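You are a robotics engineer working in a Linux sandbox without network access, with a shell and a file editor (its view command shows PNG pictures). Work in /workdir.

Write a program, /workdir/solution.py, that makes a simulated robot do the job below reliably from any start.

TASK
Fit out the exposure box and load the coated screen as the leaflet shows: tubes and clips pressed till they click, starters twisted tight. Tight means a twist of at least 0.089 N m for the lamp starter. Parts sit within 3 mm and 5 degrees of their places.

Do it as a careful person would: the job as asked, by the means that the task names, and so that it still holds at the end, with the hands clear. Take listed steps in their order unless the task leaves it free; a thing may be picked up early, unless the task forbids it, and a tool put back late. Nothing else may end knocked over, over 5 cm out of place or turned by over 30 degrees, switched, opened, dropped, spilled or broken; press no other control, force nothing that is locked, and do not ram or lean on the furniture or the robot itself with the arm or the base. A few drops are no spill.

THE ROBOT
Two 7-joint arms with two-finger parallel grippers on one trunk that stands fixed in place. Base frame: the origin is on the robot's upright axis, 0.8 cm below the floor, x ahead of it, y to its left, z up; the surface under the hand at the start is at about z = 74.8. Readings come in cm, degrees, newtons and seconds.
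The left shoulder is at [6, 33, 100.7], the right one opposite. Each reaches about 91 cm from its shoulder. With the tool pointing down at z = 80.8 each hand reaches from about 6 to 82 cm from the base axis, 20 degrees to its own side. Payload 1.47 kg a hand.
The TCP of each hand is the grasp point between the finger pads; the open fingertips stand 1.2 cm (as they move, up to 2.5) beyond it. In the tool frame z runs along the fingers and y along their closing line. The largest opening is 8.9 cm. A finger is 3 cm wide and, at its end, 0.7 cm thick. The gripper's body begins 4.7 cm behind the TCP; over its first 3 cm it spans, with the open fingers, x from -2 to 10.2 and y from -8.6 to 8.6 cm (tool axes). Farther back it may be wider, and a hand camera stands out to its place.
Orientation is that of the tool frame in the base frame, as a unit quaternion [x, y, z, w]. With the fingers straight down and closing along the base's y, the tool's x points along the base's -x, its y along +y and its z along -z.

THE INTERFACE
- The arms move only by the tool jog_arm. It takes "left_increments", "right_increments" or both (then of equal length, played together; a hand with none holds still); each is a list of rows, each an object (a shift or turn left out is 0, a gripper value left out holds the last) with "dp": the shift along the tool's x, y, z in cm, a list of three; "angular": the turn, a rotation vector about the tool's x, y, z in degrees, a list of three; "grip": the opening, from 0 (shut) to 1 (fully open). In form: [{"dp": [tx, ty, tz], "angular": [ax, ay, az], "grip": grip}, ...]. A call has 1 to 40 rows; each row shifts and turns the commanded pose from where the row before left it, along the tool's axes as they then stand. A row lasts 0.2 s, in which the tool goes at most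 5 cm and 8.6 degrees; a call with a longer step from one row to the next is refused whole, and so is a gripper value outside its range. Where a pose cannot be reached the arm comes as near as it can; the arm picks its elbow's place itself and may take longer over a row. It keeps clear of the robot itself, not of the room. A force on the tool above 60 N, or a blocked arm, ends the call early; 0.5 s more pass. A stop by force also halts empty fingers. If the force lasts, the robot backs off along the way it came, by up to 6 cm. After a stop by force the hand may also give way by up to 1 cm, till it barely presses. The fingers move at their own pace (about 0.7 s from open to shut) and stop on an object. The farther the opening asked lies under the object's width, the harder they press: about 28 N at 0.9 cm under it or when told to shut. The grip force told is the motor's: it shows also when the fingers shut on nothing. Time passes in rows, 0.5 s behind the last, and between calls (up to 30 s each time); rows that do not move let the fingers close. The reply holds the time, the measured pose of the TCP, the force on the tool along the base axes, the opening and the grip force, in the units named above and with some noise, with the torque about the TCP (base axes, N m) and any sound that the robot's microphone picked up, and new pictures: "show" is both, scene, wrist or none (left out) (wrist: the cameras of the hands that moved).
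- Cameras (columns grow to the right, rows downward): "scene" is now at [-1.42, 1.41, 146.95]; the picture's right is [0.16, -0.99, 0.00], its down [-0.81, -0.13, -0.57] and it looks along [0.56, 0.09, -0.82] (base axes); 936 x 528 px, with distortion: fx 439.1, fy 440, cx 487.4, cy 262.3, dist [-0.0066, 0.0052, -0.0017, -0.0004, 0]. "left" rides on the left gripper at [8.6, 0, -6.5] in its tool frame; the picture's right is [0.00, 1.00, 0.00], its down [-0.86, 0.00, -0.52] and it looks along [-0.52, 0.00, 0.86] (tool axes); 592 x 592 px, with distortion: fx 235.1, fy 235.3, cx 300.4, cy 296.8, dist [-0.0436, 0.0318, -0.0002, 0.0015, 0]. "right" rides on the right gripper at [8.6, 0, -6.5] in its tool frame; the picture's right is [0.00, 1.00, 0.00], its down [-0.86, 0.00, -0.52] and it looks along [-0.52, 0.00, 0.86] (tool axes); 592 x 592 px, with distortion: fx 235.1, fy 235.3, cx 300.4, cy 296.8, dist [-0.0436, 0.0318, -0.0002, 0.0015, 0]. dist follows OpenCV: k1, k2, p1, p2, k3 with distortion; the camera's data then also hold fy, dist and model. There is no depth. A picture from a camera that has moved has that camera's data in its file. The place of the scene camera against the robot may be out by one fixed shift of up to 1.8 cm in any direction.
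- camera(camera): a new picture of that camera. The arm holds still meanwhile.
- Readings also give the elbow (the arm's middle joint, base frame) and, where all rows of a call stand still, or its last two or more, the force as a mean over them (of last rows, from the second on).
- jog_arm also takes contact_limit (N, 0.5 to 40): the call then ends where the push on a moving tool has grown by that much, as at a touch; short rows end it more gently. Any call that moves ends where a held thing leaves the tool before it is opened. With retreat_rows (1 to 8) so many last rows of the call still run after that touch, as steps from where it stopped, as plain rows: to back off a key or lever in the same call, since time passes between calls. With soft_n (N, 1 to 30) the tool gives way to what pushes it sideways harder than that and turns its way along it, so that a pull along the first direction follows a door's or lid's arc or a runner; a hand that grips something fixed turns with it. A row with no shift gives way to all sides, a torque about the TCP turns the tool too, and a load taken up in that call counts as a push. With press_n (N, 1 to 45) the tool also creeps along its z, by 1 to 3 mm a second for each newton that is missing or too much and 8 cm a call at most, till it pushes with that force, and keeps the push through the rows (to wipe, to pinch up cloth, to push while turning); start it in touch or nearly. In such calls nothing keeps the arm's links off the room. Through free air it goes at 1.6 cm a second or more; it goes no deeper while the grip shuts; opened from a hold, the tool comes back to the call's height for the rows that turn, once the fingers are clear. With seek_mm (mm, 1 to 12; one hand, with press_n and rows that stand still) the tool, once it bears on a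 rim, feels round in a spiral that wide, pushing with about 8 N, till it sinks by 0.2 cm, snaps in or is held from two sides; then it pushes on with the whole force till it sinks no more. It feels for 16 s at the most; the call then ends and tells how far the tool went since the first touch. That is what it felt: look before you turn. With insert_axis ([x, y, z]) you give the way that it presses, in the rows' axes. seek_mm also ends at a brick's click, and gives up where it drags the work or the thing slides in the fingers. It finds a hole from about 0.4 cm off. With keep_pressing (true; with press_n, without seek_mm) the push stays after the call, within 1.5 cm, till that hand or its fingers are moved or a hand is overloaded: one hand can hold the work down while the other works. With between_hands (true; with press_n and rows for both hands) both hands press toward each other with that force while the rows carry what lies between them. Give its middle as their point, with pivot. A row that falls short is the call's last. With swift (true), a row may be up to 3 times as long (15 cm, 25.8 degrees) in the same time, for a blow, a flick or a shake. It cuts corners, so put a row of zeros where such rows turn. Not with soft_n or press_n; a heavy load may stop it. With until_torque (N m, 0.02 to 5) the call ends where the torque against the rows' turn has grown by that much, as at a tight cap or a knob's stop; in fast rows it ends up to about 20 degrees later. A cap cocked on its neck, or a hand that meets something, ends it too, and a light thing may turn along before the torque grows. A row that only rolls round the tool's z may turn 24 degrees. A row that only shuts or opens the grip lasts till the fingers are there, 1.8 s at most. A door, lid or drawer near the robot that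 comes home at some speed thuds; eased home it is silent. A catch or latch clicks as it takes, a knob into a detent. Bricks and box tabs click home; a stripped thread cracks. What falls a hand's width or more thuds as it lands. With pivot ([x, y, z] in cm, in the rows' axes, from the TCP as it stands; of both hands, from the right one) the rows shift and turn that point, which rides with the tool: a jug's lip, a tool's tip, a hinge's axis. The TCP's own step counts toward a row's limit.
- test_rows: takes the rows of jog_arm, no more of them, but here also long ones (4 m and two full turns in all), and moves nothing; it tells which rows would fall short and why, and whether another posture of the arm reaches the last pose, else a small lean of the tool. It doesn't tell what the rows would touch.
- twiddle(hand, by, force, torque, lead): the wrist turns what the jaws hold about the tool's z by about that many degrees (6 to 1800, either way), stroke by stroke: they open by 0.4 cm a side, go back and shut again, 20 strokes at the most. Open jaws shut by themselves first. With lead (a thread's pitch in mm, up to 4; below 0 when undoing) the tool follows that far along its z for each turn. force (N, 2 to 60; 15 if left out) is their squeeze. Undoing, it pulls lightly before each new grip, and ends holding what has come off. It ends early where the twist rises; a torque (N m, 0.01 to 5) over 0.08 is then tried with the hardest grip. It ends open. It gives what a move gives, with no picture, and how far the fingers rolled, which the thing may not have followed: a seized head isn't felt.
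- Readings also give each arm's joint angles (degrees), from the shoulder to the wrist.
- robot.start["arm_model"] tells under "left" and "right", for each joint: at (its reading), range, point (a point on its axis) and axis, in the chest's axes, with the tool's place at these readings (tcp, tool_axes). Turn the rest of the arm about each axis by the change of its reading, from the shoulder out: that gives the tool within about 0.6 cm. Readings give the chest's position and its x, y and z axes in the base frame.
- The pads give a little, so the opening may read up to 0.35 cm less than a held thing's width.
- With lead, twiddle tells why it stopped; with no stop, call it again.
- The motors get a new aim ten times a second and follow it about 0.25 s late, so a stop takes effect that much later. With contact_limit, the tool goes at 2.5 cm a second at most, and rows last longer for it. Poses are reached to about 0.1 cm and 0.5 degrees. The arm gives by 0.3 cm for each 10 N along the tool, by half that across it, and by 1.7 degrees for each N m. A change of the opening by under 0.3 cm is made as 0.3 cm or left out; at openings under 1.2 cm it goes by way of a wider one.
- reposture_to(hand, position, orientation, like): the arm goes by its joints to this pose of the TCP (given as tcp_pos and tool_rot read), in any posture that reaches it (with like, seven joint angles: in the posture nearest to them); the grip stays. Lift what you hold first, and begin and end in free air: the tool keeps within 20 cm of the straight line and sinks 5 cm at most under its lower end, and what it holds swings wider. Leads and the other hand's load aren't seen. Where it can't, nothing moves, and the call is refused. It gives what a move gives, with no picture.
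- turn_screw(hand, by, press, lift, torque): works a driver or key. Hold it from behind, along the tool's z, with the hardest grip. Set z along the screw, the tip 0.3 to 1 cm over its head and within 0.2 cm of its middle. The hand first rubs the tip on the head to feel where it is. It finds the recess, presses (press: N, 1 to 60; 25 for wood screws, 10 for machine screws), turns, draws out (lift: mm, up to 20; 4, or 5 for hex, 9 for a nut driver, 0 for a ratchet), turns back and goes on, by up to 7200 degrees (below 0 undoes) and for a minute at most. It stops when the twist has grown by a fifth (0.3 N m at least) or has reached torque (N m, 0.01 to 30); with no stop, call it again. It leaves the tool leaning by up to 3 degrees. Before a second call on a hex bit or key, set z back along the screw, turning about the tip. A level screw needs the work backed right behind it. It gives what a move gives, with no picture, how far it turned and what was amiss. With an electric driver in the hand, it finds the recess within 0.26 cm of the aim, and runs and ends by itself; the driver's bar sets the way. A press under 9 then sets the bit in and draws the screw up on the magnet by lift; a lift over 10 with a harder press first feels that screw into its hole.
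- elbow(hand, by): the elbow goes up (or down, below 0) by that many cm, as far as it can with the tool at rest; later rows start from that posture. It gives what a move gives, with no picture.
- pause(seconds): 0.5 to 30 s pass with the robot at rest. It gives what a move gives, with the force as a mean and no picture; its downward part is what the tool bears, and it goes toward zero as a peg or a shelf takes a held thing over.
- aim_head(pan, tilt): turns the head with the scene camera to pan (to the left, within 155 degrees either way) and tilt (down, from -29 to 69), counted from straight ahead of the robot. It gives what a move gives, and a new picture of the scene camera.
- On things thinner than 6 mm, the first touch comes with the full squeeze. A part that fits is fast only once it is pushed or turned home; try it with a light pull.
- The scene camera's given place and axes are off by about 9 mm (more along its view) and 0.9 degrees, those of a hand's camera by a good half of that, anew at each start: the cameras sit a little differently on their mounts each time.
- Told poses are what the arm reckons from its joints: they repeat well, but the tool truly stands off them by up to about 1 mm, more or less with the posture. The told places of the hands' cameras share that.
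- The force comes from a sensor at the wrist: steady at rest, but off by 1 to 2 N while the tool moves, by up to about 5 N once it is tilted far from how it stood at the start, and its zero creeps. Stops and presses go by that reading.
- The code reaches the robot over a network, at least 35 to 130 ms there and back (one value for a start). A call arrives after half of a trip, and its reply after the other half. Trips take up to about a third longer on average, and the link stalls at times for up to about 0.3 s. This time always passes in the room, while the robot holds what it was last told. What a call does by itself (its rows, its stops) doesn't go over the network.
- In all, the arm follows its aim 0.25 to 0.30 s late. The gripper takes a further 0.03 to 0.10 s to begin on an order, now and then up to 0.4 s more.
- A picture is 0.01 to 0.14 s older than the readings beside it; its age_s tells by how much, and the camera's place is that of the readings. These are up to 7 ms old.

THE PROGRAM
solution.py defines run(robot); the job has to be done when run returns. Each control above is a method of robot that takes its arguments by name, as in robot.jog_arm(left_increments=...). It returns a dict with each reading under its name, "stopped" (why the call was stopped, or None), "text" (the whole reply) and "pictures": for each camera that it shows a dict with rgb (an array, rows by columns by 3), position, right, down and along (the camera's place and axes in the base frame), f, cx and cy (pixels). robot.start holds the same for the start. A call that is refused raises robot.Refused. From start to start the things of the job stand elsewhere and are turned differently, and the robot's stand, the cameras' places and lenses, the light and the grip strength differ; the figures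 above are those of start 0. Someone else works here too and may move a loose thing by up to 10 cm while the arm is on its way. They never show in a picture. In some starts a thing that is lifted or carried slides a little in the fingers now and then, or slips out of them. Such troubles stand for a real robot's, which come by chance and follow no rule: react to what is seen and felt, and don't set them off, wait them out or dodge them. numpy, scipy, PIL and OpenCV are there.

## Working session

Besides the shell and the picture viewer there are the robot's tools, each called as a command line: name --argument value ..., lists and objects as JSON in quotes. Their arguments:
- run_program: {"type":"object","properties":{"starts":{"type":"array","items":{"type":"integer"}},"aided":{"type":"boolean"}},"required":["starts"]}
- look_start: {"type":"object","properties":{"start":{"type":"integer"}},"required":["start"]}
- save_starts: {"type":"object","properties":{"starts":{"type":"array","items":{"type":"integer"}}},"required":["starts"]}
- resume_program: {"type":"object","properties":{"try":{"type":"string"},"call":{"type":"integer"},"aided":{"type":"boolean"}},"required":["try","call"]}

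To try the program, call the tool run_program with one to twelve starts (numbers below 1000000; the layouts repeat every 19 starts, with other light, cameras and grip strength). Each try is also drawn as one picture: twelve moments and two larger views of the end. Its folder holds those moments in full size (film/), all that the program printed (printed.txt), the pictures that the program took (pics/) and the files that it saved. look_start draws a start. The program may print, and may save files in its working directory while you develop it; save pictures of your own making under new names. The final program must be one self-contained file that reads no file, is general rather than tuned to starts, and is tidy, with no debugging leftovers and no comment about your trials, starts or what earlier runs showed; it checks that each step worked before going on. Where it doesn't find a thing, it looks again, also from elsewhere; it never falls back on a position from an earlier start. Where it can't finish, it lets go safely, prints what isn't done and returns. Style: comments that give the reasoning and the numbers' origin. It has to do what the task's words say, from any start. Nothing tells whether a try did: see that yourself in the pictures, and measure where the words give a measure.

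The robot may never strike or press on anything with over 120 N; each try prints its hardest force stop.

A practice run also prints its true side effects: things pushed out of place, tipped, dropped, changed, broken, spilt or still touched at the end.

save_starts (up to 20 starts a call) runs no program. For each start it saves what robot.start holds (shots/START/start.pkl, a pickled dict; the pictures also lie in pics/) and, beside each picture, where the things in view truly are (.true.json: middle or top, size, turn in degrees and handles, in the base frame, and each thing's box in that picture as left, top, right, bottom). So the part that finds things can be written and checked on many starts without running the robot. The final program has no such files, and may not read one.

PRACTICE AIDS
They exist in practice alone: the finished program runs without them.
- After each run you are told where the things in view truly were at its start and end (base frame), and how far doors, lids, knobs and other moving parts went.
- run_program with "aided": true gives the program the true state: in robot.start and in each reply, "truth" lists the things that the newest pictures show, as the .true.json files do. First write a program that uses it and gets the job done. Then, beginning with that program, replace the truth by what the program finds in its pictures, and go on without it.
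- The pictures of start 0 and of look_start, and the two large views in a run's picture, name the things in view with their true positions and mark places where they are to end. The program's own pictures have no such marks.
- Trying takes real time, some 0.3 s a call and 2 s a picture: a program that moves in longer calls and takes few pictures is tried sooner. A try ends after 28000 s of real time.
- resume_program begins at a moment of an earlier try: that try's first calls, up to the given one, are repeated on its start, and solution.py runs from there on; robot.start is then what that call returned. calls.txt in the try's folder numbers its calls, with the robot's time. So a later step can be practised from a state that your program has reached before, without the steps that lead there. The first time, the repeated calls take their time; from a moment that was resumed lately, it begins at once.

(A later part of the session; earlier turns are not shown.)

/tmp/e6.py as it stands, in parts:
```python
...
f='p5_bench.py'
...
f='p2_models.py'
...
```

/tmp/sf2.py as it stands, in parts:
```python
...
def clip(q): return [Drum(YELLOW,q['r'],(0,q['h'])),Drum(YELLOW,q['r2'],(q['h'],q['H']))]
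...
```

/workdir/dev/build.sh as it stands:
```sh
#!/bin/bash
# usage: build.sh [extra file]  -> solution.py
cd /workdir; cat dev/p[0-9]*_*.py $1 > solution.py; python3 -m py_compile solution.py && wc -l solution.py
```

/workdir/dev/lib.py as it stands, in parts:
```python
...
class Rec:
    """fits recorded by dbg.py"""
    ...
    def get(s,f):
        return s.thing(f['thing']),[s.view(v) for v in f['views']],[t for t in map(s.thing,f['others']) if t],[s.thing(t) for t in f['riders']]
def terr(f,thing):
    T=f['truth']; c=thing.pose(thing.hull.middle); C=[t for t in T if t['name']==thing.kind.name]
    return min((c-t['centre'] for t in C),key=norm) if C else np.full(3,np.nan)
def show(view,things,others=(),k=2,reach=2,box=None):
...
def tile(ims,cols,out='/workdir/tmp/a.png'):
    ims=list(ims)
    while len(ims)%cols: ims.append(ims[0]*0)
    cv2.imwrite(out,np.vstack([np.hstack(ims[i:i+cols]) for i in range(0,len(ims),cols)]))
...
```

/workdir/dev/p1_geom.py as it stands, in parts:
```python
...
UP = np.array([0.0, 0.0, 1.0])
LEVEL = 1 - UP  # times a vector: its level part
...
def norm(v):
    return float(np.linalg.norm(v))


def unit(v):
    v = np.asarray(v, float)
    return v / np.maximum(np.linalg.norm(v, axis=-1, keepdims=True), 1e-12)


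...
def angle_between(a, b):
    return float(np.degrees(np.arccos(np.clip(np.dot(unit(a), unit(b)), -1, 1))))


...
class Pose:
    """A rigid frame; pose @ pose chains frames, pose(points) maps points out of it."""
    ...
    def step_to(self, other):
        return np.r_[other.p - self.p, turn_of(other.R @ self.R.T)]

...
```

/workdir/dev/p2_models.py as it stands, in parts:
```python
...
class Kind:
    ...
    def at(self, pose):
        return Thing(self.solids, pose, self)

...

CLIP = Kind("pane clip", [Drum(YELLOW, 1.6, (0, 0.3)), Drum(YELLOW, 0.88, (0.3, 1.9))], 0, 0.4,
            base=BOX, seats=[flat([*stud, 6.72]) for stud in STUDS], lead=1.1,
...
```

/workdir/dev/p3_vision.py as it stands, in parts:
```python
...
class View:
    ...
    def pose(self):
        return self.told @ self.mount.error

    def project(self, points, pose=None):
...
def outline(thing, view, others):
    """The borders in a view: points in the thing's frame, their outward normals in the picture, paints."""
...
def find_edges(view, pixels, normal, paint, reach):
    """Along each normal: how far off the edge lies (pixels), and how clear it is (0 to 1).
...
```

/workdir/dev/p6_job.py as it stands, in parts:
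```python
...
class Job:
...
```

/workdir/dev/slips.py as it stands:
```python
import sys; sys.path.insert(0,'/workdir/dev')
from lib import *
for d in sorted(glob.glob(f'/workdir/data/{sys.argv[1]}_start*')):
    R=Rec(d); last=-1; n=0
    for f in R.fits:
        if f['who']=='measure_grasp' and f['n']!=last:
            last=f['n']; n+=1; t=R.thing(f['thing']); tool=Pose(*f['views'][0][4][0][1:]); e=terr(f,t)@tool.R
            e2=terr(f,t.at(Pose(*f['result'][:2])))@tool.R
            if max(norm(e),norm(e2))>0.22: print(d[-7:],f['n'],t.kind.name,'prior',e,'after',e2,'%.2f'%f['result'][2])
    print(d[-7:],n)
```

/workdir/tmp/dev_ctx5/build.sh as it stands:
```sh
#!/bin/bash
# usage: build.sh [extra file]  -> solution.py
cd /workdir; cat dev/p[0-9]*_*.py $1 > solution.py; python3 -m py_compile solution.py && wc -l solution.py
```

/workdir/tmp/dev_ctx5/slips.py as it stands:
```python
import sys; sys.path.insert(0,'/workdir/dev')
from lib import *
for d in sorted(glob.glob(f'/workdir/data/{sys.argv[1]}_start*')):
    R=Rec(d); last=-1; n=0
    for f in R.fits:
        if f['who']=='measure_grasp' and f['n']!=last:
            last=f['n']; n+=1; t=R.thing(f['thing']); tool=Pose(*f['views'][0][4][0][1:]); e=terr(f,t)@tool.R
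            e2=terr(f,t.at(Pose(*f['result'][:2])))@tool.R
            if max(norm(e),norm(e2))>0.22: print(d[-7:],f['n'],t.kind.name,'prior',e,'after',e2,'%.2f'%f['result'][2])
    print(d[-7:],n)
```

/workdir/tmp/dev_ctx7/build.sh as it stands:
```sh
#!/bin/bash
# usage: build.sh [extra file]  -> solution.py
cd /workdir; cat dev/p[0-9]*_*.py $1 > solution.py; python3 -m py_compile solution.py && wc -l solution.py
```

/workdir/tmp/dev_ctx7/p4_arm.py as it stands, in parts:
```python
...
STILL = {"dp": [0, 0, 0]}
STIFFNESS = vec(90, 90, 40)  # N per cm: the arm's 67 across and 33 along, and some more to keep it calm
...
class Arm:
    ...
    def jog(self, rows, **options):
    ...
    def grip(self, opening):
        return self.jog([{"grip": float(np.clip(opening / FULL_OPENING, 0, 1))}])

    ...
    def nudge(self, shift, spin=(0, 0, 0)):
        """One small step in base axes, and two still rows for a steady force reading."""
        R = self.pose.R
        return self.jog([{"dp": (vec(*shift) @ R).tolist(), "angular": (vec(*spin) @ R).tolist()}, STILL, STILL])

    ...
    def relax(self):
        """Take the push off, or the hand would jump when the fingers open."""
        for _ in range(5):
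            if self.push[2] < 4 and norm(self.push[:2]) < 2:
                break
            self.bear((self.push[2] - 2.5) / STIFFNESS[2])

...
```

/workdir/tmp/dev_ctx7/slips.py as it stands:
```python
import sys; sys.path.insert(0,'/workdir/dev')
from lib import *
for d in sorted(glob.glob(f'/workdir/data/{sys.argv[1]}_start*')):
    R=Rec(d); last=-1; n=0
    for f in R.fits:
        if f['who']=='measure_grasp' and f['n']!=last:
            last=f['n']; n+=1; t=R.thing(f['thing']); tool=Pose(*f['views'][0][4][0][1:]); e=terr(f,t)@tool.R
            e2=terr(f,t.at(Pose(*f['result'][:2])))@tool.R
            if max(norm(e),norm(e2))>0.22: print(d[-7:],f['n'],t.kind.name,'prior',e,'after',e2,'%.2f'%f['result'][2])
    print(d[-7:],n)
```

```bash
cd /workdir && for s in 39 44 46 47 48 49 53 55 59; do echo == $s; awk '/===== pane clip/,/===== coated/' data/032_start$s/log.txt | grep "blocked\|=> True off\|=> False off\| place \|TROUBLE" | cut -c1-120 | awk 'NR<=22'; done; grep -h "blocked" data/02[456]*/log.txt | wc -l
```

```text
== 39
[524 840 p57]  place opt(right c0.0 lean0 op3.4 [35.25 10.1  79.97]) P[ 11.   -13.1    6.72]
[538 860 p59]    => True off [-0.09 -0.12 -0.03] F [0.61 0.01 0.31] M [0.04 0.08 0.  ] 
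[555 885 p61]  place opt(right c1.0 lean12 op3.4 [35.82 32.15 80.  ]) P[-11.   -13.1    6.72]
[596 938 p63]     STOPPED jog_arm  the arm was blocked; the commanded pose is now the measured one
[610 954 p63]    => False off [-0.08 -0.11  0.46] F [ 0.52  1.24 16.93] M [ 0.05 -0.13 -0.01] 
[654 1008 p65]     STOPPED jog_arm  the arm was blocked; the commanded pose is now the measured one
[668 1025 p65]    => False off [-0.05 -0.16  0.47] F [ 0.92  2.05 17.87] M [-0.05 -0.13 -0.03] 
[714 1080 p67]     STOPPED jog_arm  the arm was blocked; the commanded pose is now the measured one
[730 1099 p67]    => False off [0.04 0.01 0.44] F [ 1.32  0.92 19.83] M [0.1  0.03 0.01] 
[776 1155 p69]     STOPPED jog_arm  the arm was blocked; the commanded pose is now the measured one
[792 1174 p69]    => False off [-0.07 -0.21  0.44] F [ 0.33  1.27 21.19] M [-0.05  0.06  0.  ] 
[798 1182 p69]   TROUBLE the pane clip does not go home
[839 1258 p76]  place opt(left c0.0 lean0 op3.4 [61.43  9.43 80.  ]) P[11.   13.1   6.72]
[853 1275 p78]    => True off [ 0.15 -0.01 -0.  ] F [ 0.3 -0.2  0.5] M [ 0.08  0.   -0.02] 
[906 1363 p84]  place opt(left c0.0 lean0 op3.4 [61.84 31.44 79.99]) P[-11.    13.1    6.72]
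[925 1389 p86]    => True off [ 0.09  0.05 -0.05] F [2.5  0.4  2.61] M [0.11 0.03 0.01] 
[978 1466 p94]  place opt(left c1.3 lean0 op3.4 [35.82 32.03 80.03]) P[-11.   -13.1    6.72]
[999 1491 p96]    => True off [-0.05  0.05  0.06] F [-1.9  0.2 12.9] M [-0.02  0.01  0.04] 
== 44
[537 891 p62]  place opt(right c0.0 lean0 op3.4 [40.94 11.3  81.61]) P[ 11.   -13.1    6.72]
[552 915 p64]    => True off [-0.12 -0.14 -0.13] F [-0.1   0.69  0.2 ] M [-0.05 -0.05  0.04] 
[570 950 p66]  place opt(left c0.0 lean0 op3.4 [42.46 33.35 81.72]) P[-11.   -13.1    6.72]
[590 977 p68]    => True off [-0.04 -0.03  0.07] F [-1.1   1.9  10.88] M [-0.05  0.07 -0.04] 
[611 1011 p70]  place opt(right c2.6 lean12 op3.4 [67.07  9.59 81.58]) P[11.   13.1   6.72]
[637 1044 p72]    => True off [-0.01  0.02  0.02] F [ 2.49  3.   10.6 ] M [ 0.08 -0.05  0.02] 
[692 1128 p78]  place opt(left c0.0 lean0 op3.4 [68.5  31.58 81.66]) P[-11.    13.1    6.72]
[716 1160 p80]    => True off [ 0.06  0.03 -0.05] F [1.6  0.89 9.49] M [-0.06 -0.04 -0.02] 
== 46
[410 655 p49]  place opt(right c0.0 lean0 op3.4 [37.11  7.22 81.61]) P[ 11.   -13.1    6.72]
[432 682 p51]    => True off [-0.07 -0.06 -0.02] F [-0.9 -0.7 10.9] M [0.07 0.16 0.02] 
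[454 721 p53]  place opt(left c1.0 lean12 op3.4 [64.2  28.26 81.67]) P[-11.    13.1    6.72]
[477 751 p55]    => True off [ 0.05  0.02 -0.04] F [ 1.39 -0.2  11.11] M [ 0.03 -0.01  0.04] 
[500 787 p57]  place opt(right c1.0 lean12 op3.4 [37.76 29.11 81.65]) P[-11.   -13.1    6.72]
[527 821 p59]    => True off [-0.07 -0.1  -0.13] F [ 0.71  2.22 12.09] M [-0.06  0.1  -0.01] 
[554 865 p63]  place opt(right c1.0 lean12 op3.4 [63.41  6.25 81.74]) P[11.   13.1   6.72]
[595 915 p65]     STOPPED jog_arm  the arm was blocked; the commanded pose is now the measured one
[609 932 p65]    => False off [-0.18 -0.26  0.52] F [ 1.73  0.81 18.43] M [ 0.03 -0.07 -0.  ] 
[656 987 p67]     STOPPED jog_arm  the arm was blocked; the commanded pose is now the measured one
[670 1003 p67]    => False off [-0.3  -0.16 -0.5 ] F [-0.29  0.    8.99] M [ 0.05 -0.11 -0.  ] 
[722 1064 p69]     STOPPED jog_arm  the arm was blocked; the commanded pose is now the measured one
[737 1081 p69]    => False off [-0.22 -0.22  0.51] F [ 2.15  0.83 19.47] M [0.04 0.08 0.02] 
[784 1136 p71]     STOPPED jog_arm  the arm was blocked; the commanded pose is now the measured one
[798 1152 p71]    => True off [-0.16 -0.12 -0.58] F [0.1 0.5 8.7] M [-0.02  0.02 -0.01] 
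== 47
[584 938 p61]  place opt(right c0.0 lean0 op3.4 [39.74 11.23 80.06]) P[ 11.   -13.1    6.72]
[603 964 p63]    => True off [-0.05 -0.    0.09] F [-0.5  -1.21  8.09] M [-0.05  0.07  0.02] 
[624 1005 p65]  place opt(left c0.0 lean0 op3.4 [65.19 17.99 80.06]) P[11.   13.1   6.72]
[643 1031 p67]    => True off [ 0.05  0.05 -0.03] F [0.7  1.1  7.09] M [0.07 0.   0.02] 
[663 1068 p69]  place opt(right c1.0 lean12 op3.4 [34.   32.57 80.07]) P[-11.   -13.1    6.72]
[686 1100 p71]    => True off [-0.04 -0.06 -0.17] F [-0.31  1.3   8.49] M [ 0.03 -0.1  -0.01] 
[748 1203 p79]  place opt(left c0.0 lean0 op3.4 [59.47 39.21 80.16]) P[-11.    13.1    6.72]
[763 1226 p81]    => True off [0.11 0.03 0.02] F [ 0.3 -0.2  0.2] M [ 0.05  0.01 -0.02] 
== 48
[512 873 p60]  place opt(right c0.0 lean0 op3.4 [39.87 13.31 81.56]) P[ 11.   -13.1    6.72]
[547 919 p62]    => True off [-0.06 -0.08  0.06] F [ 0.1  -1.1  34.21] M [0.   0.   0.03] 
[610 1026 p72]  place opt(left c0.0 lean0 op3.4 [65.89 16.31 81.45]) P[11.   13.1   6.72]
[646 1075 p74]    => True off [ 0.08  0.01 -0.01] F [ 1.91 -0.1  35.09] M [0.02 0.03 0.04] 
[686 1170 p82]  place opt(right c2.1 lean24 op3.4 [37.09 35.15 81.55]) P[-11.   -13.1    6.72]
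[727 1230 p84]     STOPPED jog_arm  the arm was blocked; the commanded pose is now the measured one
[741 1247 p84]    => False off [-0.2  -0.22  0.05] F [ 0.71  0.92 17.02] M [-0.03 -0.05  0.01] 
[791 1311 p86]     STOPPED jog_arm  the arm was blocked; the commanded pose is now the measured one
[807 1331 p86]    => False off [-0.01  0.03  0.39] F [ 0.9   1.7  20.81] M [ 0.01 -0.04  0.02] 
[854 1392 p88]     STOPPED jog_arm  the arm was blocked; the commanded pose is now the measured one
[869 1411 p88]    => False off [-0.16 -0.25  0.36] F [ 0.    0.41 19.7 ] M [0.01 0.01 0.  ] 
[915 1470 p90]     STOPPED jog_arm  the arm was blocked; the commanded pose is now the measured one
[931 1490 p90]    => False off [-0.18 -0.24 -0.56] F [ 0.   0.8 11.9] M [ 0.16 -0.16 -0.02] 
[942 1505 p90]   TROUBLE the pane clip does not go home
[990 1605 p99]  place opt(left c1.0 lean12 op3.4 [63.32 38.12 81.55]) P[-11.    13.1    6.72]
[1032 1662 p101]    => True off [-0.07  0.   -0.07] F [ 1.2   0.8  38.78] M [ 0.03 -0.05 -0.03] 
[1045 1687 p103]   TROUBLE the pane clip is not where it was
[1067 1729 p108]  place opt(right c2.1 lean24 op3.4 [37.15 35.08 81.56]) P[-11.   -13.1    6.72]
[1109 1789 p110]     STOPPED jog_arm  the arm was blocked; the commanded pose is now the measured one
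[1122 1806 p110]    => False off [-0.19 -0.22  0.05] F [ 0.71  0.72 15.82] M [-0.01 -0.13 -0.01] 
[1177 1876 p112]     STOPPED jog_arm  the arm was blocked; the commanded pose is now the measured one
[1192 1895 p112]    => False off [-0.1  -0.09  0.04] F [-0.5  -0.1  20.21] M [-0.03 -0.18 -0.01] 
== 49
[487 807 p57]  place opt(right c0.0 lean0 op3.4 [36.88 12.83 79.81]) P[ 11.   -13.1    6.72]
[505 833 p59]    => True off [-0.05 -0.08 -0.01] F [-2.  -2.3  9.2] M [-0.18 -0.02 -0.01] 
[525 872 p61]  place opt(left c1.1 lean12 op3.4 [62.35 19.35 79.82]) P[11.   13.1   6.72]
[544 897 p63]    => True off [0.09 0.03 0.05] F [ 2.7 -1.2  2.6] M [ 0.24 -0.08  0.04] 
[563 930 p65]  place opt(right c1.0 lean12 op3.4 [31.38 34.18 79.8 ]) P[-11.   -13.1    6.72]
[589 963 p67]    => True off [-0.07 -0.08 -0.01] F [-0.3   0.3  10.79] M [-0.07 -0.02 -0.  ] 
[645 1056 p75]  place opt(left c0.0 lean0 op3.4 [56.92 40.56 79.84]) P[-11.    13.1    6.72]
[656 1075 p77]    => True off [0.15 0.09 0.03] F [0.51 0.   0.69] M [0.03 0.01 0.  ] 
== 53
[522 885 p63]  place opt(right c0.0 lean0 op3.4 [47.38 -0.43 79.91]) P[-11.   -13.1    6.72]
[544 916 p65]    => True off [-0.16 -0.06 -0.06] F [-0.59 -0.5  16.1 ] M [-0.07  0.06  0.01] 
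[567 947 p67]  place opt(right c1.0 lean12 op3.4 [49.09 25.86 79.94]) P[-11.    13.1    6.72]
[608 999 p69]     STOPPED jog_arm  the arm was blocked; the commanded pose is now the measured one
[622 1016 p69]    => False off [0.04 0.01 0.51] F [ 0.32  0.23 18.59] M [-0.02 -0.06 -0.02] 
[671 1075 p71]     STOPPED jog_arm  the arm was blocked; the commanded pose is now the measured one
[686 1093 p71]    => False off [ 0.04  0.   -0.03] F [ 0.71  0.73 19.39] M [-0.07  0.05  0.02] 
[740 1158 p73]     STOPPED jog_arm  the arm was blocked; the commanded pose is now the measured one
[754 1175 p73]    => False off [ 0.08  0.01 -0.03] F [ 1.01  1.21 19.1 ] M [0.02 0.05 0.02] 
[808 1240 p75]     STOPPED jog_arm  the arm was blocked; the commanded pose is now the measured one
[823 1258 p75]    => False off [ 0.01  0.03 -0.02] F [ 0.41  1.02 20.79] M [-0.02 -0.05 -0.01] 
[834 1272 p75]   TROUBLE the pane clip does not go home
[879 1354 p82]  place opt(right c1.0 lean12 op3.4 [49.07 25.76 79.95]) P[-11.    13.1    6.72]
[906 1391 p84]    => True off [-0.13 -0.02 -0.06] F [ 0.71  3.01 10.5 ] M [-0.03  0.    0.03] 
[926 1424 p86]  place opt(right c1.0 lean12 op3.4 [69.29 -1.77 79.92]) P[ 11.   -13.1    6.72]
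[948 1453 p88]    => True off [ 0.   -0.05 -0.  ] F [ 0.41  0.41 13.  ] M [ 0.01 -0.    0.05] 
[977 1508 p93]  place opt(left c0.0 lean0 op3.4 [70.98 24.35 79.89]) P[11.   13.1   6.72]
[997 1534 p95]    => True off [-0.04  0.02  0.03] F [1.5 0.2 9.8] M [0.02 0.01 0.03] 
== 55
[511 861 p58]  place opt(right c0.0 lean0 op3.4 [45.97  9.22 80.03]) P[-11.   -13.1    6.72]
[525 880 p60]    => True off [ 0.04 -0.03  0.07] F [0.59 0.1  0.5 ] M [0.01 0.02 0.02] 
[542 905 p62]  place opt(right c2.6 lean12 op3.4 [38.52 34.42 79.91]) P[-11.    13.1    6.72]
[584 961 p64]    => True off [-0.11 -0.04 -0.1 ] F [ 0.91  2.62 29.98] M [-0.08 -0.   -0.01] 
[639 1046 p70]  place opt(left c0.0 lean0 op3.4 [59.48 40.61 79.96]) P[11.   13.1   6.72]
[667 1081 p72]    => True off [-0.07  0.08  0.01] F [-0.6   0.1  25.11] M [0.03 0.1  0.05] 
[723 1167 p78]  place opt(left c0.0 lean0 op3.4 [66.98 15.48 79.95]) P[ 11.   -13.1    6.72]
[751 1201 p80]    => True off [ 0.03 -0.03  0.13] F [ 1.5 -0.6 17.5] M [0.06 0.02 0.01] 
== 59
[452 787 p54]  place opt(right c0.0 lean0 op3.4 [49.86 15.34 81.54]) P[11.   13.1   6.72]
[491 842 p56]    => True off [-0.12 -0.11 -0.01] F [ 1.31  1.   37.93] M [-0.12  0.25  0.01] 
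[514 887 p58]  place opt(left c1.5 lean0 op3.4 [71.54 11.59 81.44]) P[-11.    13.1    6.72]
[545 927 p60]    => True off [-0.05 -0.04  0.03] F [ 3.09 -0.99 20.8 ] M [-0.08 -0.03 -0.04] 
[565 958 p62]  place opt(left c1.0 lean12 op3.4 [75.95 37.55 81.53]) P[-11.   -13.1    6.72]
[595 999 p64]    => True off [-0.08  0.05 -0.07] F [ 2.09  0.6  14.71] M [ 0.08 -0.06  0.04] 
[648 1078 p70]  place opt(left c0.0 lean0 op3.4 [54.25 41.22 81.51]) P[ 11.   -13.1    6.72]
[679 1120 p72]    => True off [-0.07  0.11 -0.01] F [-0.81  0.5  26.  ] M [-0.02  0.02  0.02] 
3
```

```bash
cd /workdir && f(){ awk -v a=$2 -v b=$3 '{n=substr($1,2)+0} n>=a && n<=b' data/032_start$1/log.txt | grep -v "TEXT" | cut -c1-210; }; f 39 541 625; echo; f 53 552 636; echo; f 46 540 615
```

```text
[542 869 p60]   fit pane clip 1 step [-0.05 -0.02 -0.   -0.03 -0.15  0.  ] share 0.44 err [-0.    0.01  0.11]
[545 874 p61]   fit pane clip 1 step [ 0.03 -0.07 -0.01  0.01  0.07  0.  ] share 0.76 err [ 0.03 -0.06  0.1 ]
[545 874 p61]   fit pane clip 2 step [-0.01 -0.01 -0.06 -5.24 -0.23  0.  ] share 0.66 err [0.02 0.01 0.03]
[545 874 p61]   fit pane clip 2 step [-0.01  0.04  0.1  -7.39 -1.67 -0.53] share 0.57 err [-0.02 -0.14  0.13]
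[545 874 p61]   fit pane clip 2 step [ 0.02  0.03  0.1  -2.92 -9.71 -0.66] share 0.58 err [ 0.09 -0.11  0.13]
[545 874 p61]   fit pane clip 2 step [  0.03  -0.01   0.03   1.06 -13.93   1.88] share 0.68 err [0.03 0.03 0.06]
[545 874 p61]   fit pane clip 2 step [ 0.01 -0.    0.03  8.98 -0.54  0.17] share 0.65 err [0.02 0.03 0.06]
[545 874 p61]   fit pane clip 2 step [ 0.   -0.02  0.03  1.47  7.6  -0.76] share 0.60 err [-0.05  0.01  0.05]
[545 874 p61]   fit pane clip 2 step [ 0.01  0.01 -0.   -0.92  4.31  0.41] share 0.57 err [-0.1  -0.15  0.02]
[545 874 p61]   fit pane clip 2 step [-0.01  0.05  0.05 -0.   -0.    0.  ] share 0.56 err [ 0.01 -0.01  0.08]
[553 882 p61]   close_on right pane clip@[ 48.41 -25.81  73.93] 
[554 883 p61]    => w 1.80 F [-0.11 -0.   -0.41] j [  -9.   15.   15.  135.   14.   33. -112.]
[555 885 p61]   => True WEIGHT pane clip 0.7 w 1.80
[555 885 p61]  place opt(right c1.0 lean12 op3.4 [35.82 32.15 80.  ]) P[-11.   -13.1    6.72]
[557 891 p62]   in hand pane clip step [-0.48  0.    0.5 ] [-0.  -0.7 -0. ] share 0.63 was err [-0.05 -0.07  0.12] now err [-0.25 -0.39 -0.46]
[557 891 p62]   fit exposure box 1 step [ 0.01 -0.04  0.02 -0.    0.   -0.01] share 0.90 err [0.04 0.07 0.01]
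[559 894 p63]   in hand pane clip step [-0.03  0.   -0.01] [-0.  -0.2 -0. ] share 0.56 was err [-0.25 -0.32 -0.57] tilt 1 now err [-0.27 -0.35 -0.56] tilt 1
[559 894 p63]   fit exposure box 2 step [ 0.01 -0.    0.01  0.    0.   -0.03] share 0.89 err [0.05 0.07 0.02]
[563 898 p63]   seat_clip right P[36.08 32.49 83.88]
[563 898 p63]    press P[36.08 32.49 83.88] 3.00
[570 906 p63]     => 0.51 F [-0.2 -1.1  3.5] click False
[570 906 p63]    press P[36.08 32.49 83.88] 45.00
[596 938 p63]     STOPPED jog_arm  the arm was blocked; the commanded pose is now the measured one
[610 954 p63]     => 0.46 F [ 0.52  1.24 16.93] click False
[610 954 p63]    => False off [-0.08 -0.11  0.46] F [ 0.52  1.24 16.93] M [ 0.05 -0.13 -0.01] 
[610 954 p63]   holds_fast right P[36.08 32.49 83.88]
[615 960 p63]    => False
[618 964 p64]   in hand pane clip step [-0.01  0.   -0.  ] [-0.  -0.1 -0. ] share 0.55 was err [-0.31 -0.34 -0.49] tilt 5 now err [-0.31 -0.35 -0.49] tilt 5
[618 964 p64]   fit exposure box 1 step [-0.01 -0.03  0.   -0.    0.   -0.03] share 0.92 err [0.04 0.04 0.02]
[620 967 p65]   in hand pane clip step [0.02 0.   0.01] [-0.   0.1 -0. ] share 0.55 was err [-0.29 -0.41 -0.53] tilt 5 now err [-0.28 -0.39 -0.54] tilt 5
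[620 967 p65]   fit exposure box 2 step [ 0.01  0.02 -0.   -0.    0.    0.01] share 0.93 err [0.05 0.06 0.02]
[621 969 p65]   seat_clip right P[36.08 32.49 83.88]
[621 969 p65]    press P[36.08 32.49 83.88] 3.00

[554 931 p66]   fit pane clip 1 step [-0.17  0.05 -0.    0.04 -0.06  0.  ] share 0.75 err [0.02 0.04 0.02]
[557 936 p67]   fit pane clip 1 step [ 0.04 -0.06  0.    0.06  0.18  0.  ] share 0.54 err [ 0.06 -0.02  0.03]
[557 936 p67]   fit pane clip 2 step [ 0.03  0.05  0.07  2.3  -0.39  0.  ] share 0.61 err [ 0.09 -0.01  0.09]
[557 936 p67]   fit pane clip 2 step [ 0.02 -0.03  0.12 -8.17 -5.28 -1.6 ] share 0.61 err [ 0.02 -0.11  0.21]
[557 936 p67]   fit pane clip 2 step [-0.06  0.    0.01  2.61 -5.36 -1.47] share 0.58 err [ 0.14 -0.14  0.08]
[557 936 p67]   fit pane clip 2 step [-0.06 -0.05  0.19 -1.16 -4.85  0.98] share 0.58 err [0.16 0.1  0.27]
[557 936 p67]   fit pane clip 2 step [-0.05 -0.01  0.04  1.73 -1.16  0.36] share 0.51 err [0.02 0.21 0.11]
[557 936 p67]   fit pane clip 2 step [-0.02  0.    0.2   4.49  6.37  0.32] share 0.57 err [-0.03  0.06  0.29]
[557 936 p67]   fit pane clip 2 step [-0.01 -0.02  0.14 -4.8   5.32 -0.39] share 0.62 err [-0.03 -0.04  0.23]
[557 936 p67]   fit pane clip 2 step [ 0.01 -0.01  0.06  0.   -0.    0.  ] share 0.62 err [0.11 0.01 0.15]
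[565 944 p67]   close_on right pane clip@[ 66.01 -33.09  73.9 ] 
[566 945 p67]    => w 1.79 F [-0.41  0.2   0.3 ] j [-26.  38.  26. 105. -12.  32. -41.]
[567 947 p67]   => True WEIGHT pane clip 0.1 w 1.79
[567 947 p67]  place opt(right c1.0 lean12 op3.4 [49.09 25.86 79.94]) P[-11.    13.1    6.72]
[569 952 p68]   in hand pane clip step [-0.46  0.    0.5 ] [-0.  -0.7 -0. ] share 0.76 was err [0.01 0.11 0.07] now err [-0.18 -0.19 -0.51]
[569 952 p68]   fit exposure box 1 step [-0.12 -0.09 -0.02  0.   -0.   -0.06] share 0.64 err [0.04 0.01 0.01]
[571 955 p69]   in hand pane clip step [-0.04  0.   -0.01] [-0.  -0.3 -0. ] share 0.61 was err [-0.15 -0.27 -0.44] now err [-0.18 -0.31 -0.43]
[571 955 p69]   fit exposure box 2 step [ 0.01 -0.02 -0.01  0.   -0.   -0.01] share 0.65 err [ 0.05 -0.01 -0.  ]
[575 960 p69]   seat_clip right P[49.16 26.02 83.74]
[575 960 p69]    press P[49.16 26.02 83.74] 3.00
[582 968 p69]     => 0.59 F [ 0.31 -0.49  3.8 ] click False
[582 968 p69]    press P[49.16 26.02 83.74] 45.00
[608 999 p69]     STOPPED jog_arm  the arm was blocked; the commanded pose is now the measured one
[622 1016 p69]     => 0.51 F [ 0.32  0.23 18.59] click False
[622 1016 p69]    => False off [0.04 0.01 0.51] F [ 0.32  0.23 18.59] M [-0.02 -0.06 -0.02] 
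[622 1016 p69]   holds_fast right P[49.16 26.02 83.74]
[627 1022 p69]    => False
[630 1026 p70]   in hand pane clip step [-0.01 -0.   -0.  ] [ 0.  -0.1  0. ] share 0.71 was err [-0.25 -0.24 -0.57] tilt 5 now err [-0.25 -0.24 -0.58] tilt 5
[630 1026 p70]   fit exposure box 1 step [-0.01  0.01 -0.    0.   -0.   -0.04] share 0.66 err [ 0.04 -0.   -0.  ]
[632 1029 p71]   in hand pane clip step [-0.37 -0.    0.45] [-0.  -0.6 -0. ] share 0.72 was err [-0.24 -0.27 -0.5 ] tilt 5 now err [-0.4  -0.5  -1.01] tilt 5
[632 1029 p71]   fit exposure box 2 step [ 0.01 -0.02 -0.01 -0.   -0.    0.  ] share 0.66 err [ 0.05 -0.02 -0.02]
[636 1033 p71]   seat_clip right P[49.3  26.22 84.24]
[636 1033 p71]    press P[49.3  26.22 84.24] 3.00

[541 850 p62]   fit pane clip 1 step [-0.03  0.05 -0.01  0.03 -0.06 -0.  ] share 0.77 err [0.07 0.02 0.02]
[544 855 p63]   fit pane clip 1 step [ 0.02  0.02 -0.01  0.04 -0.1  -0.  ] share 0.81 err [0.09 0.04 0.01]
[544 855 p63]   fit pane clip 2 step [-0.01  0.   -0.02  2.63 -0.18  0.02] share 0.85 err [ 0.08 -0.   -0.01]
[544 855 p63]   fit pane clip 2 step [-0.01 -0.    0.1  -9.39 -0.12 -0.02] share 0.82 err [ 0.07 -0.05  0.09]
[544 855 p63]   fit pane clip 2 step [  0.02   0.02   0.05  -3.42 -11.88  -1.02] share 0.81 err [ 0.11 -0.01  0.04]
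[544 855 p63]   fit pane clip 2 step [  0.03   0.04  -0.02  10.97 -13.27  -1.11] share 0.84 err [ 0.1   0.01 -0.02]
[544 855 p63]   fit pane clip 2 step [ 0.01  0.02  0.08  9.18 -3.93  1.19] share 0.77 err [0.03 0.13 0.06]
[544 855 p63]   fit pane clip 2 step [-0.02 -0.01  0.06  1.2   8.21 -0.9 ] share 0.79 err [-0.01  0.13  0.05]
[544 855 p63]   fit pane clip 2 step [-0.02  0.04  0.08  0.41  5.21  0.9 ] share 0.75 err [-0.05 -0.05  0.05]
[544 855 p63]   fit pane clip 2 step [ 0.   -0.01 -0.    0.   -0.    0.  ] share 0.86 err [ 0.09  0.03 -0.01]
[552 862 p63]   close_on right pane clip@[ 51.39 -32.07  75.54] 
[553 863 p63]    => w 1.76 F [0.   0.19 0.  ] j [ 31.  16. -25. 133. -10.  32.  96.]
[554 865 p63]   => True WEIGHT pane clip 0.7 w 1.76
[554 865 p63]  place opt(right c1.0 lean12 op3.4 [63.41  6.25 81.74]) P[11.   13.1   6.72]
[556 870 p64]   in hand pane clip step [-0.46  0.    0.52] [ 0.  -0.6  0. ] share 0.92 was err [-0.04 -0.12  0.04] tilt 1 now err [-0.35 -0.28 -0.57] tilt 1
[556 870 p64]   fit exposure box 1 step [-0.13 -0.08 -0.08 -0.   -0.    0.04] share 0.66 err [-0.01 -0.06  0.04]
[558 873 p65]   in hand pane clip step [-0.02 -0.   -0.  ] [ 0.  -0.1  0. ] share 0.98 was err [-0.26 -0.3  -0.58] tilt 1 now err [-0.27 -0.31 -0.58] tilt 1
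[558 873 p65]   fit exposure box 2 step [-0.02 -0.02 -0.02 -0.   -0.    0.01] share 0.69 err [-0.03 -0.09  0.02]
[562 877 p65]   seat_clip right P[63.54  6.29 85.46]
[562 877 p65]    press P[63.54  6.29 85.46] 3.00
[569 885 p65]     => 0.51 F [-0.6  -0.31  4.3 ] click False
[569 885 p65]    press P[63.54  6.29 85.46] 45.00
[595 915 p65]     STOPPED jog_arm  the arm was blocked; the commanded pose is now the measured one
[609 932 p65]     => 0.52 F [ 1.73  0.81 18.43] click False
[609 932 p65]    => False off [-0.18 -0.26  0.52] F [ 1.73  0.81 18.43] M [ 0.03 -0.07 -0.  ] 
[609 932 p65]   holds_fast right P[63.54  6.29 85.46]
[614 937 p65]    => False
```

```bash
cd /workdir && export OMP_NUM_THREADS=1 OPENBLAS_NUM_THREADS=1 && cat > dev/inhand.py <<'EOF'
"""inhand.py run:n ... : prior (top) and result (bottom) of in-hand fits"""
import sys,time; sys.path.insert(0,'/workdir/dev')
from lib import *
top,bot=[],[]; H=int(sys.argv[1])
for a in sys.argv[2:]:
    run,n=a.split(':'); R=Rec(run); f=[f for f in R.fits if f['n']==int(n) and f['who']=='measure_grasp'][0]; t,V,O,_=R.get(f); v=V[0]
    x,y=np.clip(v.project(t.pose(t.hull.middle)),H,592-H).astype(int); box=(x-H,y-H,x+H,y+H); k=180//H or 1
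    top.append(show(v,[t],O,k,2,box)); bot.append(show(v,[t.at(Pose(*f['result'][:2]))],O,k,2,box))
tile(top+bot,len(top))
EOF
python3 dev/inhand.py 45 032_start39:557 032_start53:569 032_start46:556 032_start51:554
```

```text
(no output)
```

View /workdir/tmp/a.png

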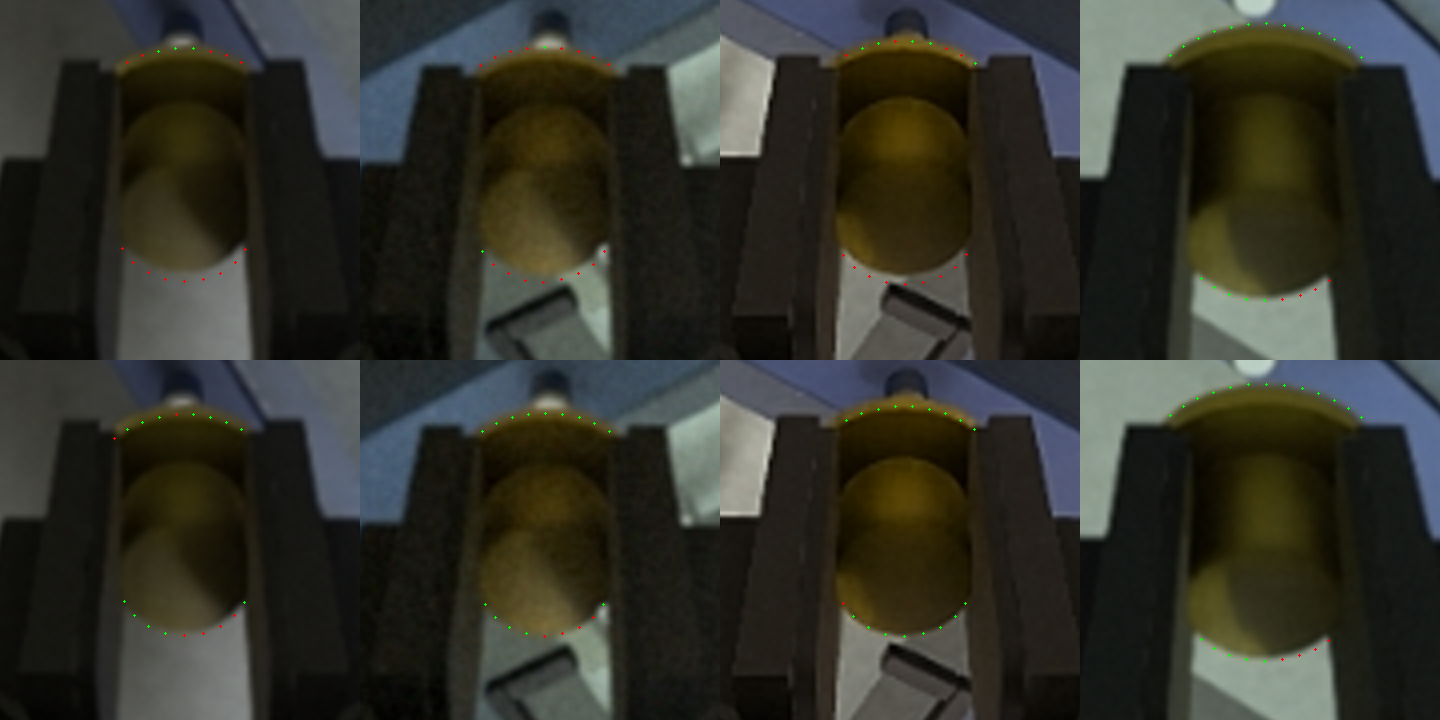

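```bash
cd /workdir && export OMP_NUM_THREADS=1 OPENBLAS_NUM_THREADS=1 && cat > /tmp/t.py <<'EOF'
import sys,time; sys.path.insert(0,'/workdir/dev')
from lib import *
kind=globals()[sys.argv[1]]
out=collections.defaultdict(list)
for d in sorted(glob.glob('/workdir/data/032_start*')+glob.glob('/workdir/data/026_start*')):
    R=Rec(d); last=-99
    for f in R.fits:
        if f['who']=='measure_grasp' and f['thing'][0]==kind.name:
            first=f['n']-last>30; last=f['n']
            t,V,O,_=R.get(f); v=V[0]
            if not first or norm(terr(f,t))>0.22: continue
            l,n,p=outline(t,v,O); px=v.project(t.pose(l)); off,cl=find_edges(v,px,n,p,5)
            lean=round(angle_between(v.tool.axis,-t.pose.axis)/6)*6*np.sign(-(v.tool.R[:,0]@t.pose.axis)+1e-9)
            hi=l[:,2]>t.hull.middle[2]
            out[lean].append([np.median(off[hi&(cl>.5)]),np.median(off[~hi&(cl>.5)]),*(terr(f,t)@v.tool.R)])
for k,v in sorted(out.items()): print(k,len(v),np.nanmean(v,0),np.nanstd(v,0))
EOF
python3 /tmp/t.py CLIP 2>&1 | grep -v Warn
```

```text
  return _methods._mean(a, axis=axis, dtype=dtype,
  ret = ret.dtype.type(ret / rcount)
-30.0 1 [-0.33 -1.51  0.04  0.08  0.02] [0. 0. 0. 0. 0.]
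-24.0 6 [-1.23 -1.14 -0.03  0.04  0.01] [0.76 0.81 0.02 0.06 0.01]
-12.0 28 [-1.03 -1.79 -0.02 -0.01 -0.01] [0.73 1.23 0.07 0.06 0.05]
0.0 36 [-1.07 -0.55 -0.03  0.    0.01] [1.19 0.99 0.05 0.05 0.07]
12.0 5 [-0.45 -1.25  0.01 -0.01  0.04] [1.26 0.86 0.03 0.05 0.04]
24.0 1 [-1.48 -0.94 -0.03 -0.04 -0.  ] [0. 0. 0. 0. 0.]
```

```bash
cd /workdir && export OMP_NUM_THREADS=1 OPENBLAS_NUM_THREADS=1 && cp /tmp/t.py dev/heldsize.py; sed -i 's/\[Drum(YELLOW, 1.6, (0, 0.3)), Drum(YELLOW, 0.88, (0.3, 1.9))\]/[Drum(YELLOW, 1.57, (0.04, 0.3)), Drum(YELLOW, 0.85, (0.3, 1.86))]/' dev/p2_models.py; (python3 /tmp/t.py CLIP 2>&1 | grep "^[-0-9]" > /tmp/o1 & python3 /tmp/t.py WEIGHT 2>&1 | grep "^[-0-9]" >/tmp/o2; wait); cat /tmp/o1; echo; cat /tmp/o2;  echo; python3 /tmp/t.py STARTER 2>&1 | grep "^[-0-9]"; python3 dev/slips.py 032 | grep -v "pane clip"
```

```text
-30.0 1 [ 0.67 -0.95  0.04  0.08  0.02] [0. 0. 0. 0. 0.]
-24.0 6 [-0.3  -0.45 -0.03  0.04  0.01] [0.76 0.79 0.02 0.06 0.01]
-12.0 28 [-0.11 -1.24 -0.02 -0.01 -0.01] [0.66 1.22 0.07 0.06 0.05]
0.0 36 [-0.06  0.34 -0.03  0.    0.01] [1.14 0.92 0.05 0.05 0.07]
12.0 5 [ 0.6  -0.27  0.01 -0.01  0.04] [1.18 0.89 0.03 0.05 0.04]
24.0 1 [-0.21 -0.17 -0.03 -0.04 -0.  ] [0. 0. 0. 0. 0.]

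-12.0 5 [ 0.56 -0.14 -0.06  0.01  0.01] [0.85 0.22 0.05 0.04 0.05]
0.0 26 [ 0.62 -0.15 -0.04  0.   -0.02] [0.44 0.41 0.07 0.06 0.08]

-24.0 1 [ 0.63  2.11 -0.05  0.03  0.03] [0. 0. 0. 0. 0.]
-12.0 1 [ 0.04 -0.04  0.05  0.06 -0.08] [0. 0. 0. 0. 0.]
0.0 36 [ 0.16  0.01 -0.01  0.02 -0.03] [0.71 0.47 0.05 0.05 0.07]
90.0 33 [ 0.92  0.11 -0.   -0.01 -0.02] [0.45 0.77 0.07 0.04 0.06]
start39 191 lamp starter prior [ 0.06  0.   -0.21] after [ 0.13  0.   -0.19] 0.52
start39 53
start44 378 lamp starter prior [0.22 0.1  0.09] after [0.22 0.1  0.09] 0.24
start44 389 lamp starter prior [ 0.37 -0.01 -0.27] after [ 0.24 -0.02 -0.28] 0.59
start44 391 lamp starter prior [ 0.22  0.08 -0.25] after [ 0.24  0.07 -0.26] 0.80
start44 484 acrylic pane prior [-0.13  0.04 -0.33] after [-0.13  0.04 -0.11] 0.80
start44 44
start46 979 steel weight prior [-0.08  0.16  0.13] after [-0.08  0.16  0.13] 0.19
start46 43
start47 45
start48 64
start49 440 acrylic pane prior [ 0.01 -0.01 -0.31] after [ 0.02 -0.01 -0.12] 0.79
start49 41
start51 246 lamp starter prior [ 0.19 -0.02  0.16] after [ 0.19 -0.02  0.16] 0.35
start51 65
start53 166 lamp starter prior [ 0.05 -0.01  0.09] after [-0.21  0.    0.13] 0.63
start53 178 lamp starter prior [-0.26  0.05 -0.29] after [-0.26  0.05 -0.29] 0.18
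start53 180 lamp starter prior [-0.26  0.03 -0.22] after [-0.26  0.03 -0.22] 0.25
start53 238 lamp starter prior [0.02 0.03 0.3 ] after [-0.11  0.04  0.06] 0.61
start53 471 acrylic pane prior [-0.03 -0.02 -0.23] after [-0.07 -0.03 -0.15] 0.79
start53 1020 coated screen prior [ 0.04  0.   -0.26] after [ 0.01  0.02 -0.01] 0.73
start53 1168 steel weight prior [ 0.07  0.04 -0.28] after [ 0.07  0.04 -0.28] 0.28
start53 1170 steel weight prior [ 0.1   0.05 -0.2 ] after [ 0.1   0.05 -0.2 ] 0.24
start53 50
start55 869 steel weight prior [ 0.04 -0.01 -0.23] after [ 0.04 -0.01 -0.23] 0.19
start55 871 steel weight prior [ 0.01  0.05 -0.25] after [ 0.01  0.05 -0.25] 0.14
start55 44
start59 256 lamp starter prior [ 0.01  0.02 -0.27] after [ 0.01  0.02 -0.27] 0.21
start59 258 lamp starter prior [ 0.01  0.   -0.25] after [ 0.01  0.   -0.25] 0.26
start59 403 acrylic pane prior [ 0.01  0.04 -0.32] after [-0.07  0.02 -0.09] 0.83
start59 702 coated screen prior [ 0.24 -0.07 -0.55] after [-0.1   0.02  0.22] 0.48
start59 36
```

```bash
cd /workdir && cat dev/x3.py | head -40; sed -n 975,984p runs/032_start51/calls.txt | cut -c1-200; awk '{n=substr($1,2)+0} n>=686 && n<=730' data/032_start48/log.txt | grep -v TEXT | cut -c1-170
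```

```text
np.set_printoptions(linewidth=200, precision=0, suppress=True)
def run(robot):
    job = Job(robot); a, b = job.arms
    b.reposture(job.rest_pose(b))
    for radius, bearing, lean in ((68, 90, 0), (68, 97, 0), (68, 110, 0), (68, 70, 0), (68, 83, 0), (77, 130, 0), (77, 130, 15), (77, 50, 15), (77, 50, 30)):
        tool = a.polar(radius, 35, 98, bearing, 0, lean)
        a.go(a.polar(55,35,102,120)); a.reposture(a.polar(55,35,102,120)); a.go(tool); a.raise_elbow()
        H = [h for h in (pinch((0, 10.6, 0.65), 1.2, yaw, lean) for yaw in (0, 180))]
        h = min(H, key=lambda h: norm((tool @ h.tool.inv()).p - a.shoulder)); level = tool @ h.tool.inv()
        print('--', radius, bearing, lean, '%.1f' % norm(a.pose.p-tool.p), a.joints[3]); worst = 0; last = 0; t0 = None
        for ang in (14, 28, 42, 56, 42, 28, 14, 0):
            r = a.go(*(level @ tipped(x) @ h.tool for x in np.linspace(last, ang, 8)[1:]), shift=1.0); last = ang
            m = a.pose.step_to(level @ tipped(ang) @ h.tool); worst = max(worst, norm(m[:3]), norm(m[3:]) / 3); t0 = t0 or r['time_s']
            if ang in (56, 0): print(ang, *a.joints.astype(int), 'worst %.2f' % worst, a.solve([a.pose])[1])
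975 1529.9 s jog_arm
976 1531.2 s jog_arm
977 1532.5 s jog_arm
978 1533.7 s jog_arm
979 1535.0 s jog_arm
980 1536.3 s jog_arm
981 1537.5 s jog_arm
982 1538.8 s jog_arm
983 1540.1 s jog_arm
984 1541.3 s jog_arm
[686 1170 p82]   => True WEIGHT pane clip 0.2 w 1.76
[686 1170 p82]  place opt(right c2.1 lean24 op3.4 [37.09 35.15 81.55]) P[-11.   -13.1    6.72]
[688 1178 p83]   in hand pane clip step [ 0. -0.  0.] [ 0. -0. -0.] share 0.20 was err [ 0.06 -0.09 -0.03] now err [ 0.06 -0.09 -0.03]
[688 1178 p83]   fit exposure box 1 step [ 0.19 -0.07 -0.   -0.    0.   -0.18] share 0.84 err [ 0.09 -0.1   0.02]
[690 1180 p84]   in hand pane clip step [0. 0. 0.] [-0.  0.  0.] share 0.25 was err [ 0.04 -0.1  -0.  ] now err [ 0.04 -0.1  -0.  ]
[690 1180 p84]   fit exposure box 2 step [ 0.01  0.   -0.01  0.   -0.    0.  ] share 0.81 err [ 0.1  -0.09  0.01]
[694 1185 p84]   seat_clip right P[37.15 34.9  84.88]
[694 1185 p84]    press P[37.15 34.9  84.88] 3.00
[699 1191 p84]     => 0.96 F [-0.1 -1.7  4.1] click False
[699 1191 p84]    feel_for_hole right 12.00
[700 1195 p84]     STOPPED jog_arm  it sank and bears again, or is held from two sides; the commanded pos
[700 1195 p84]     seek: ['the right tool went since the first touch: [-0.02, -0.11, -0.86]', 'stopped in row 3 (right hand): it sank and bears again, or is held from two
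[701 1196 p84]    press P[37.15 34.9  84.88] 45.00
[727 1230 p84]     STOPPED jog_arm  the arm was blocked; the commanded pose is now the measured one
```

```bash
cd /workdir && cat > dev/x3.py <<'EOF'

np.set_printoptions(linewidth=200, precision=2, suppress=True)
def run(robot):
    job = Job(robot); a = job.arms[1]; p0 = a.pose
    def say(r): print(r['time_s'], p0.step_to(a.pose), a.push, a.moment, a.clicked, r['stopped'])
    say(a.jog([STILL] * 3))
    outward = unit((a.pose.p - a.shoulder) * LEVEL)
    axis = unit(-UP - 0.42 * outward)
    for force in (20, 32, 45):
        say(a.jog([STILL] * 12, press_n=force, insert_axis=(axis @ a.pose.R).tolist()))
        say(a.jog([STILL] * 3))
    a.relax(); say(a.jog([STILL] * 3))
    say(a.grip(3.4))
EOF
dev/build.sh dev/x3.py
```

```text
1848 solution.py
```

resume_program --try "runs/032_start48" --call 701

```text
start 48: the program ran to its end; ended at 1214 s after 9 calls; force stops 0; side effects: none; picture: runs/033_start48/film.png
truly, at the start (base frame, cm): exposure box middle [51.5, 25.8, 78.7], turned -83.0 degrees; acrylic pane middle [40.5, 65.7, 76.9], turned -87.0 degrees; coated screen middle [71.7, 68.6, 76.5], turned -169.0 degrees; pressure pad middle [72.7, -8.7, 78.2], turned -87.0 degrees; steel weight middle [62.2, 1.3, 78.5], turned 93.0 degrees; steel weight middle [62.6, -6.7, 78.5], turned 93.0 degrees; lamp tube middle [41.1, -10.3, 76.7], turned -87.0 degrees; lamp tube middle [45.8, -10.1, 76.7], turned -87.0 degrees; lamp tube middle [50.5, -9.9, 76.7], turned -87.0 degrees; lamp starter middle [58.4, 6.8, 75.9], turned -154.0 degrees; lamp starter middle [56.9, -3.8, 76.4], turned 101.0 degrees; lamp starter middle [56.5, -8.9, 77.2], turned 93.0 degrees; pane clip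 middle [57.2, -15.7, 76.3], turned -50.0 degrees; pane clip middle [60.2, -23.3, 76.3], turned 171.0 degrees; pane clip middle [63.3, -14.4, 76.3], turned 93.0 degrees; pane clip middle [71.4, -31.8, 75.7], turned 154.0 degrees
truly, at the end (base frame, cm): exposure box middle [51.5, 25.8, 78.7], turned -83.0 degrees; acrylic pane middle [51.4, 25.7, 82.5], turned -83.0 degrees; coated screen middle [71.7, 68.6, 76.5], turned -169.0 degrees; pressure pad middle [72.7, -8.7, 78.2], turned -87.0 degrees; steel weight middle [62.2, 1.3, 78.5], turned 93.0 degrees; steel weight middle [62.6, -6.7, 78.5], turned 93.0 degrees; lamp tube middle [51.2, 28.8, 77.9], turned -83.0 degrees; lamp tube middle [45.0, 28.0, 77.9], turned -83.0 degrees; lamp tube middle [57.3, 29.5, 77.9], turned -83.0 degrees; lamp starter middle [53.0, 13.7, 78.6], turned -56.0 degrees; lamp starter middle [46.8, 12.9, 78.6], turned -60.0 degrees; lamp starter middle [59.1, 14.4, 78.6], turned 70.0 degrees; pane clip middle [65.8, 16.4, 82.5], turned -18.0 degrees; pane clip middle [39.8, 13.3, 82.5], turned -153.0 degrees; pane clip middle [63.3, -14.4, 76.3], turned 93.0 degrees; pane clip middle [37.2, 35.2, 82.6], turned -94.0 degrees
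1197.8 [-0.01  0.01  0.    0.    0.    0.  ] [-0.3  0.1  1. ] [-0.06 -0.02 -0.02] False None
1200.8 [-0.1  -0.12 -0.04  1.72 -0.87  0.02] [ 1.6  3.6 20.1] [ 0.   -0.05 -0.02] False None
1202.1 [-0.1  -0.12 -0.04  1.77 -0.97  0.01] [ 1.6  3.7 19.9] [ 0.   -0.06 -0.02] False None
1205.6 [-0.13 -0.21  0.    3.07 -1.54  0.12] [-1.2 -1.5  5.8] [-0.1  -0.06 -0.05] False stopped in row 12 (right hand): the arm was blocked; the commanded pose is now the measured one
1206.9 [-0.12 -0.21  0.02  3.13 -1.61 -0.04] [-0.4  0.2  2.9] [-0.08 -0.04 -0.04] False None
1210.4 [-0.22 -0.35 -0.04  7.43 -3.78  0.13] [-1.1 -1.9  6.3] [-0.04 -0.05 -0.03] False stopped in row 12 (right hand): the arm was blocked; the commanded pose is now the measured one
1211.7 [-0.2  -0.36 -0.03  7.33 -3.83  0.11] [-0.3  0.2  3.1] [-0.07 -0.01 -0.03] False None
1213.0 [-0.2  -0.36 -0.03  7.33 -3.83  0.11] [-0.2  0.1  3.1] [-0.05  0.   -0.02] False None
1214.0 [-0.21 -0.38 -0.18  7.33 -3.83  0.11] [-0.2  0.1  0.3] [-0.06  0.   -0.03] False None
```

```bash
cd /workdir && cat > dev/x3.py <<'EOF'

np.set_printoptions(linewidth=200, precision=2, suppress=True)
def run(robot):
    job = Job(robot); a = job.arms[1]; p0 = a.pose
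    def say(r): print(r['time_s'], p0.step_to(a.pose), a.push, a.moment, a.clicked, (r['stopped'] or '')[:50])
    say(a.jog([STILL] * 3))
    outward = unit((a.pose.p - a.shoulder) * LEVEL); total = np.zeros(6)
    for k in range(7):
        step = np.r_[a.push * LEVEL / STIFFNESS - 0.3 * (UP + 0.42 * outward), a.pose.step_to(p0)[3:] + 0.27 * np.cross(UP, outward)]
        total += step; say(a.nudge(step[:3], step[3:]))
    per = total / a.push[2]; print(total, per, outward); f0 = a.push[2]
    for force in (36, 42, 48, 54):
        step = per * (force - f0) / 6; R = a.pose.R
        row = lambda k: {"dp": (k * step[:3] @ R).tolist(), "angular": (k * step[3:] @ R).tolist()}
        say(a.jog([row(1)] * 6 + [STILL] * 3 + [row(-1)] * 6 + [STILL] * 2))
        if a.clicked: break
EOF
dev/build.sh dev/x3.py
```

```text
1851 solution.py
```

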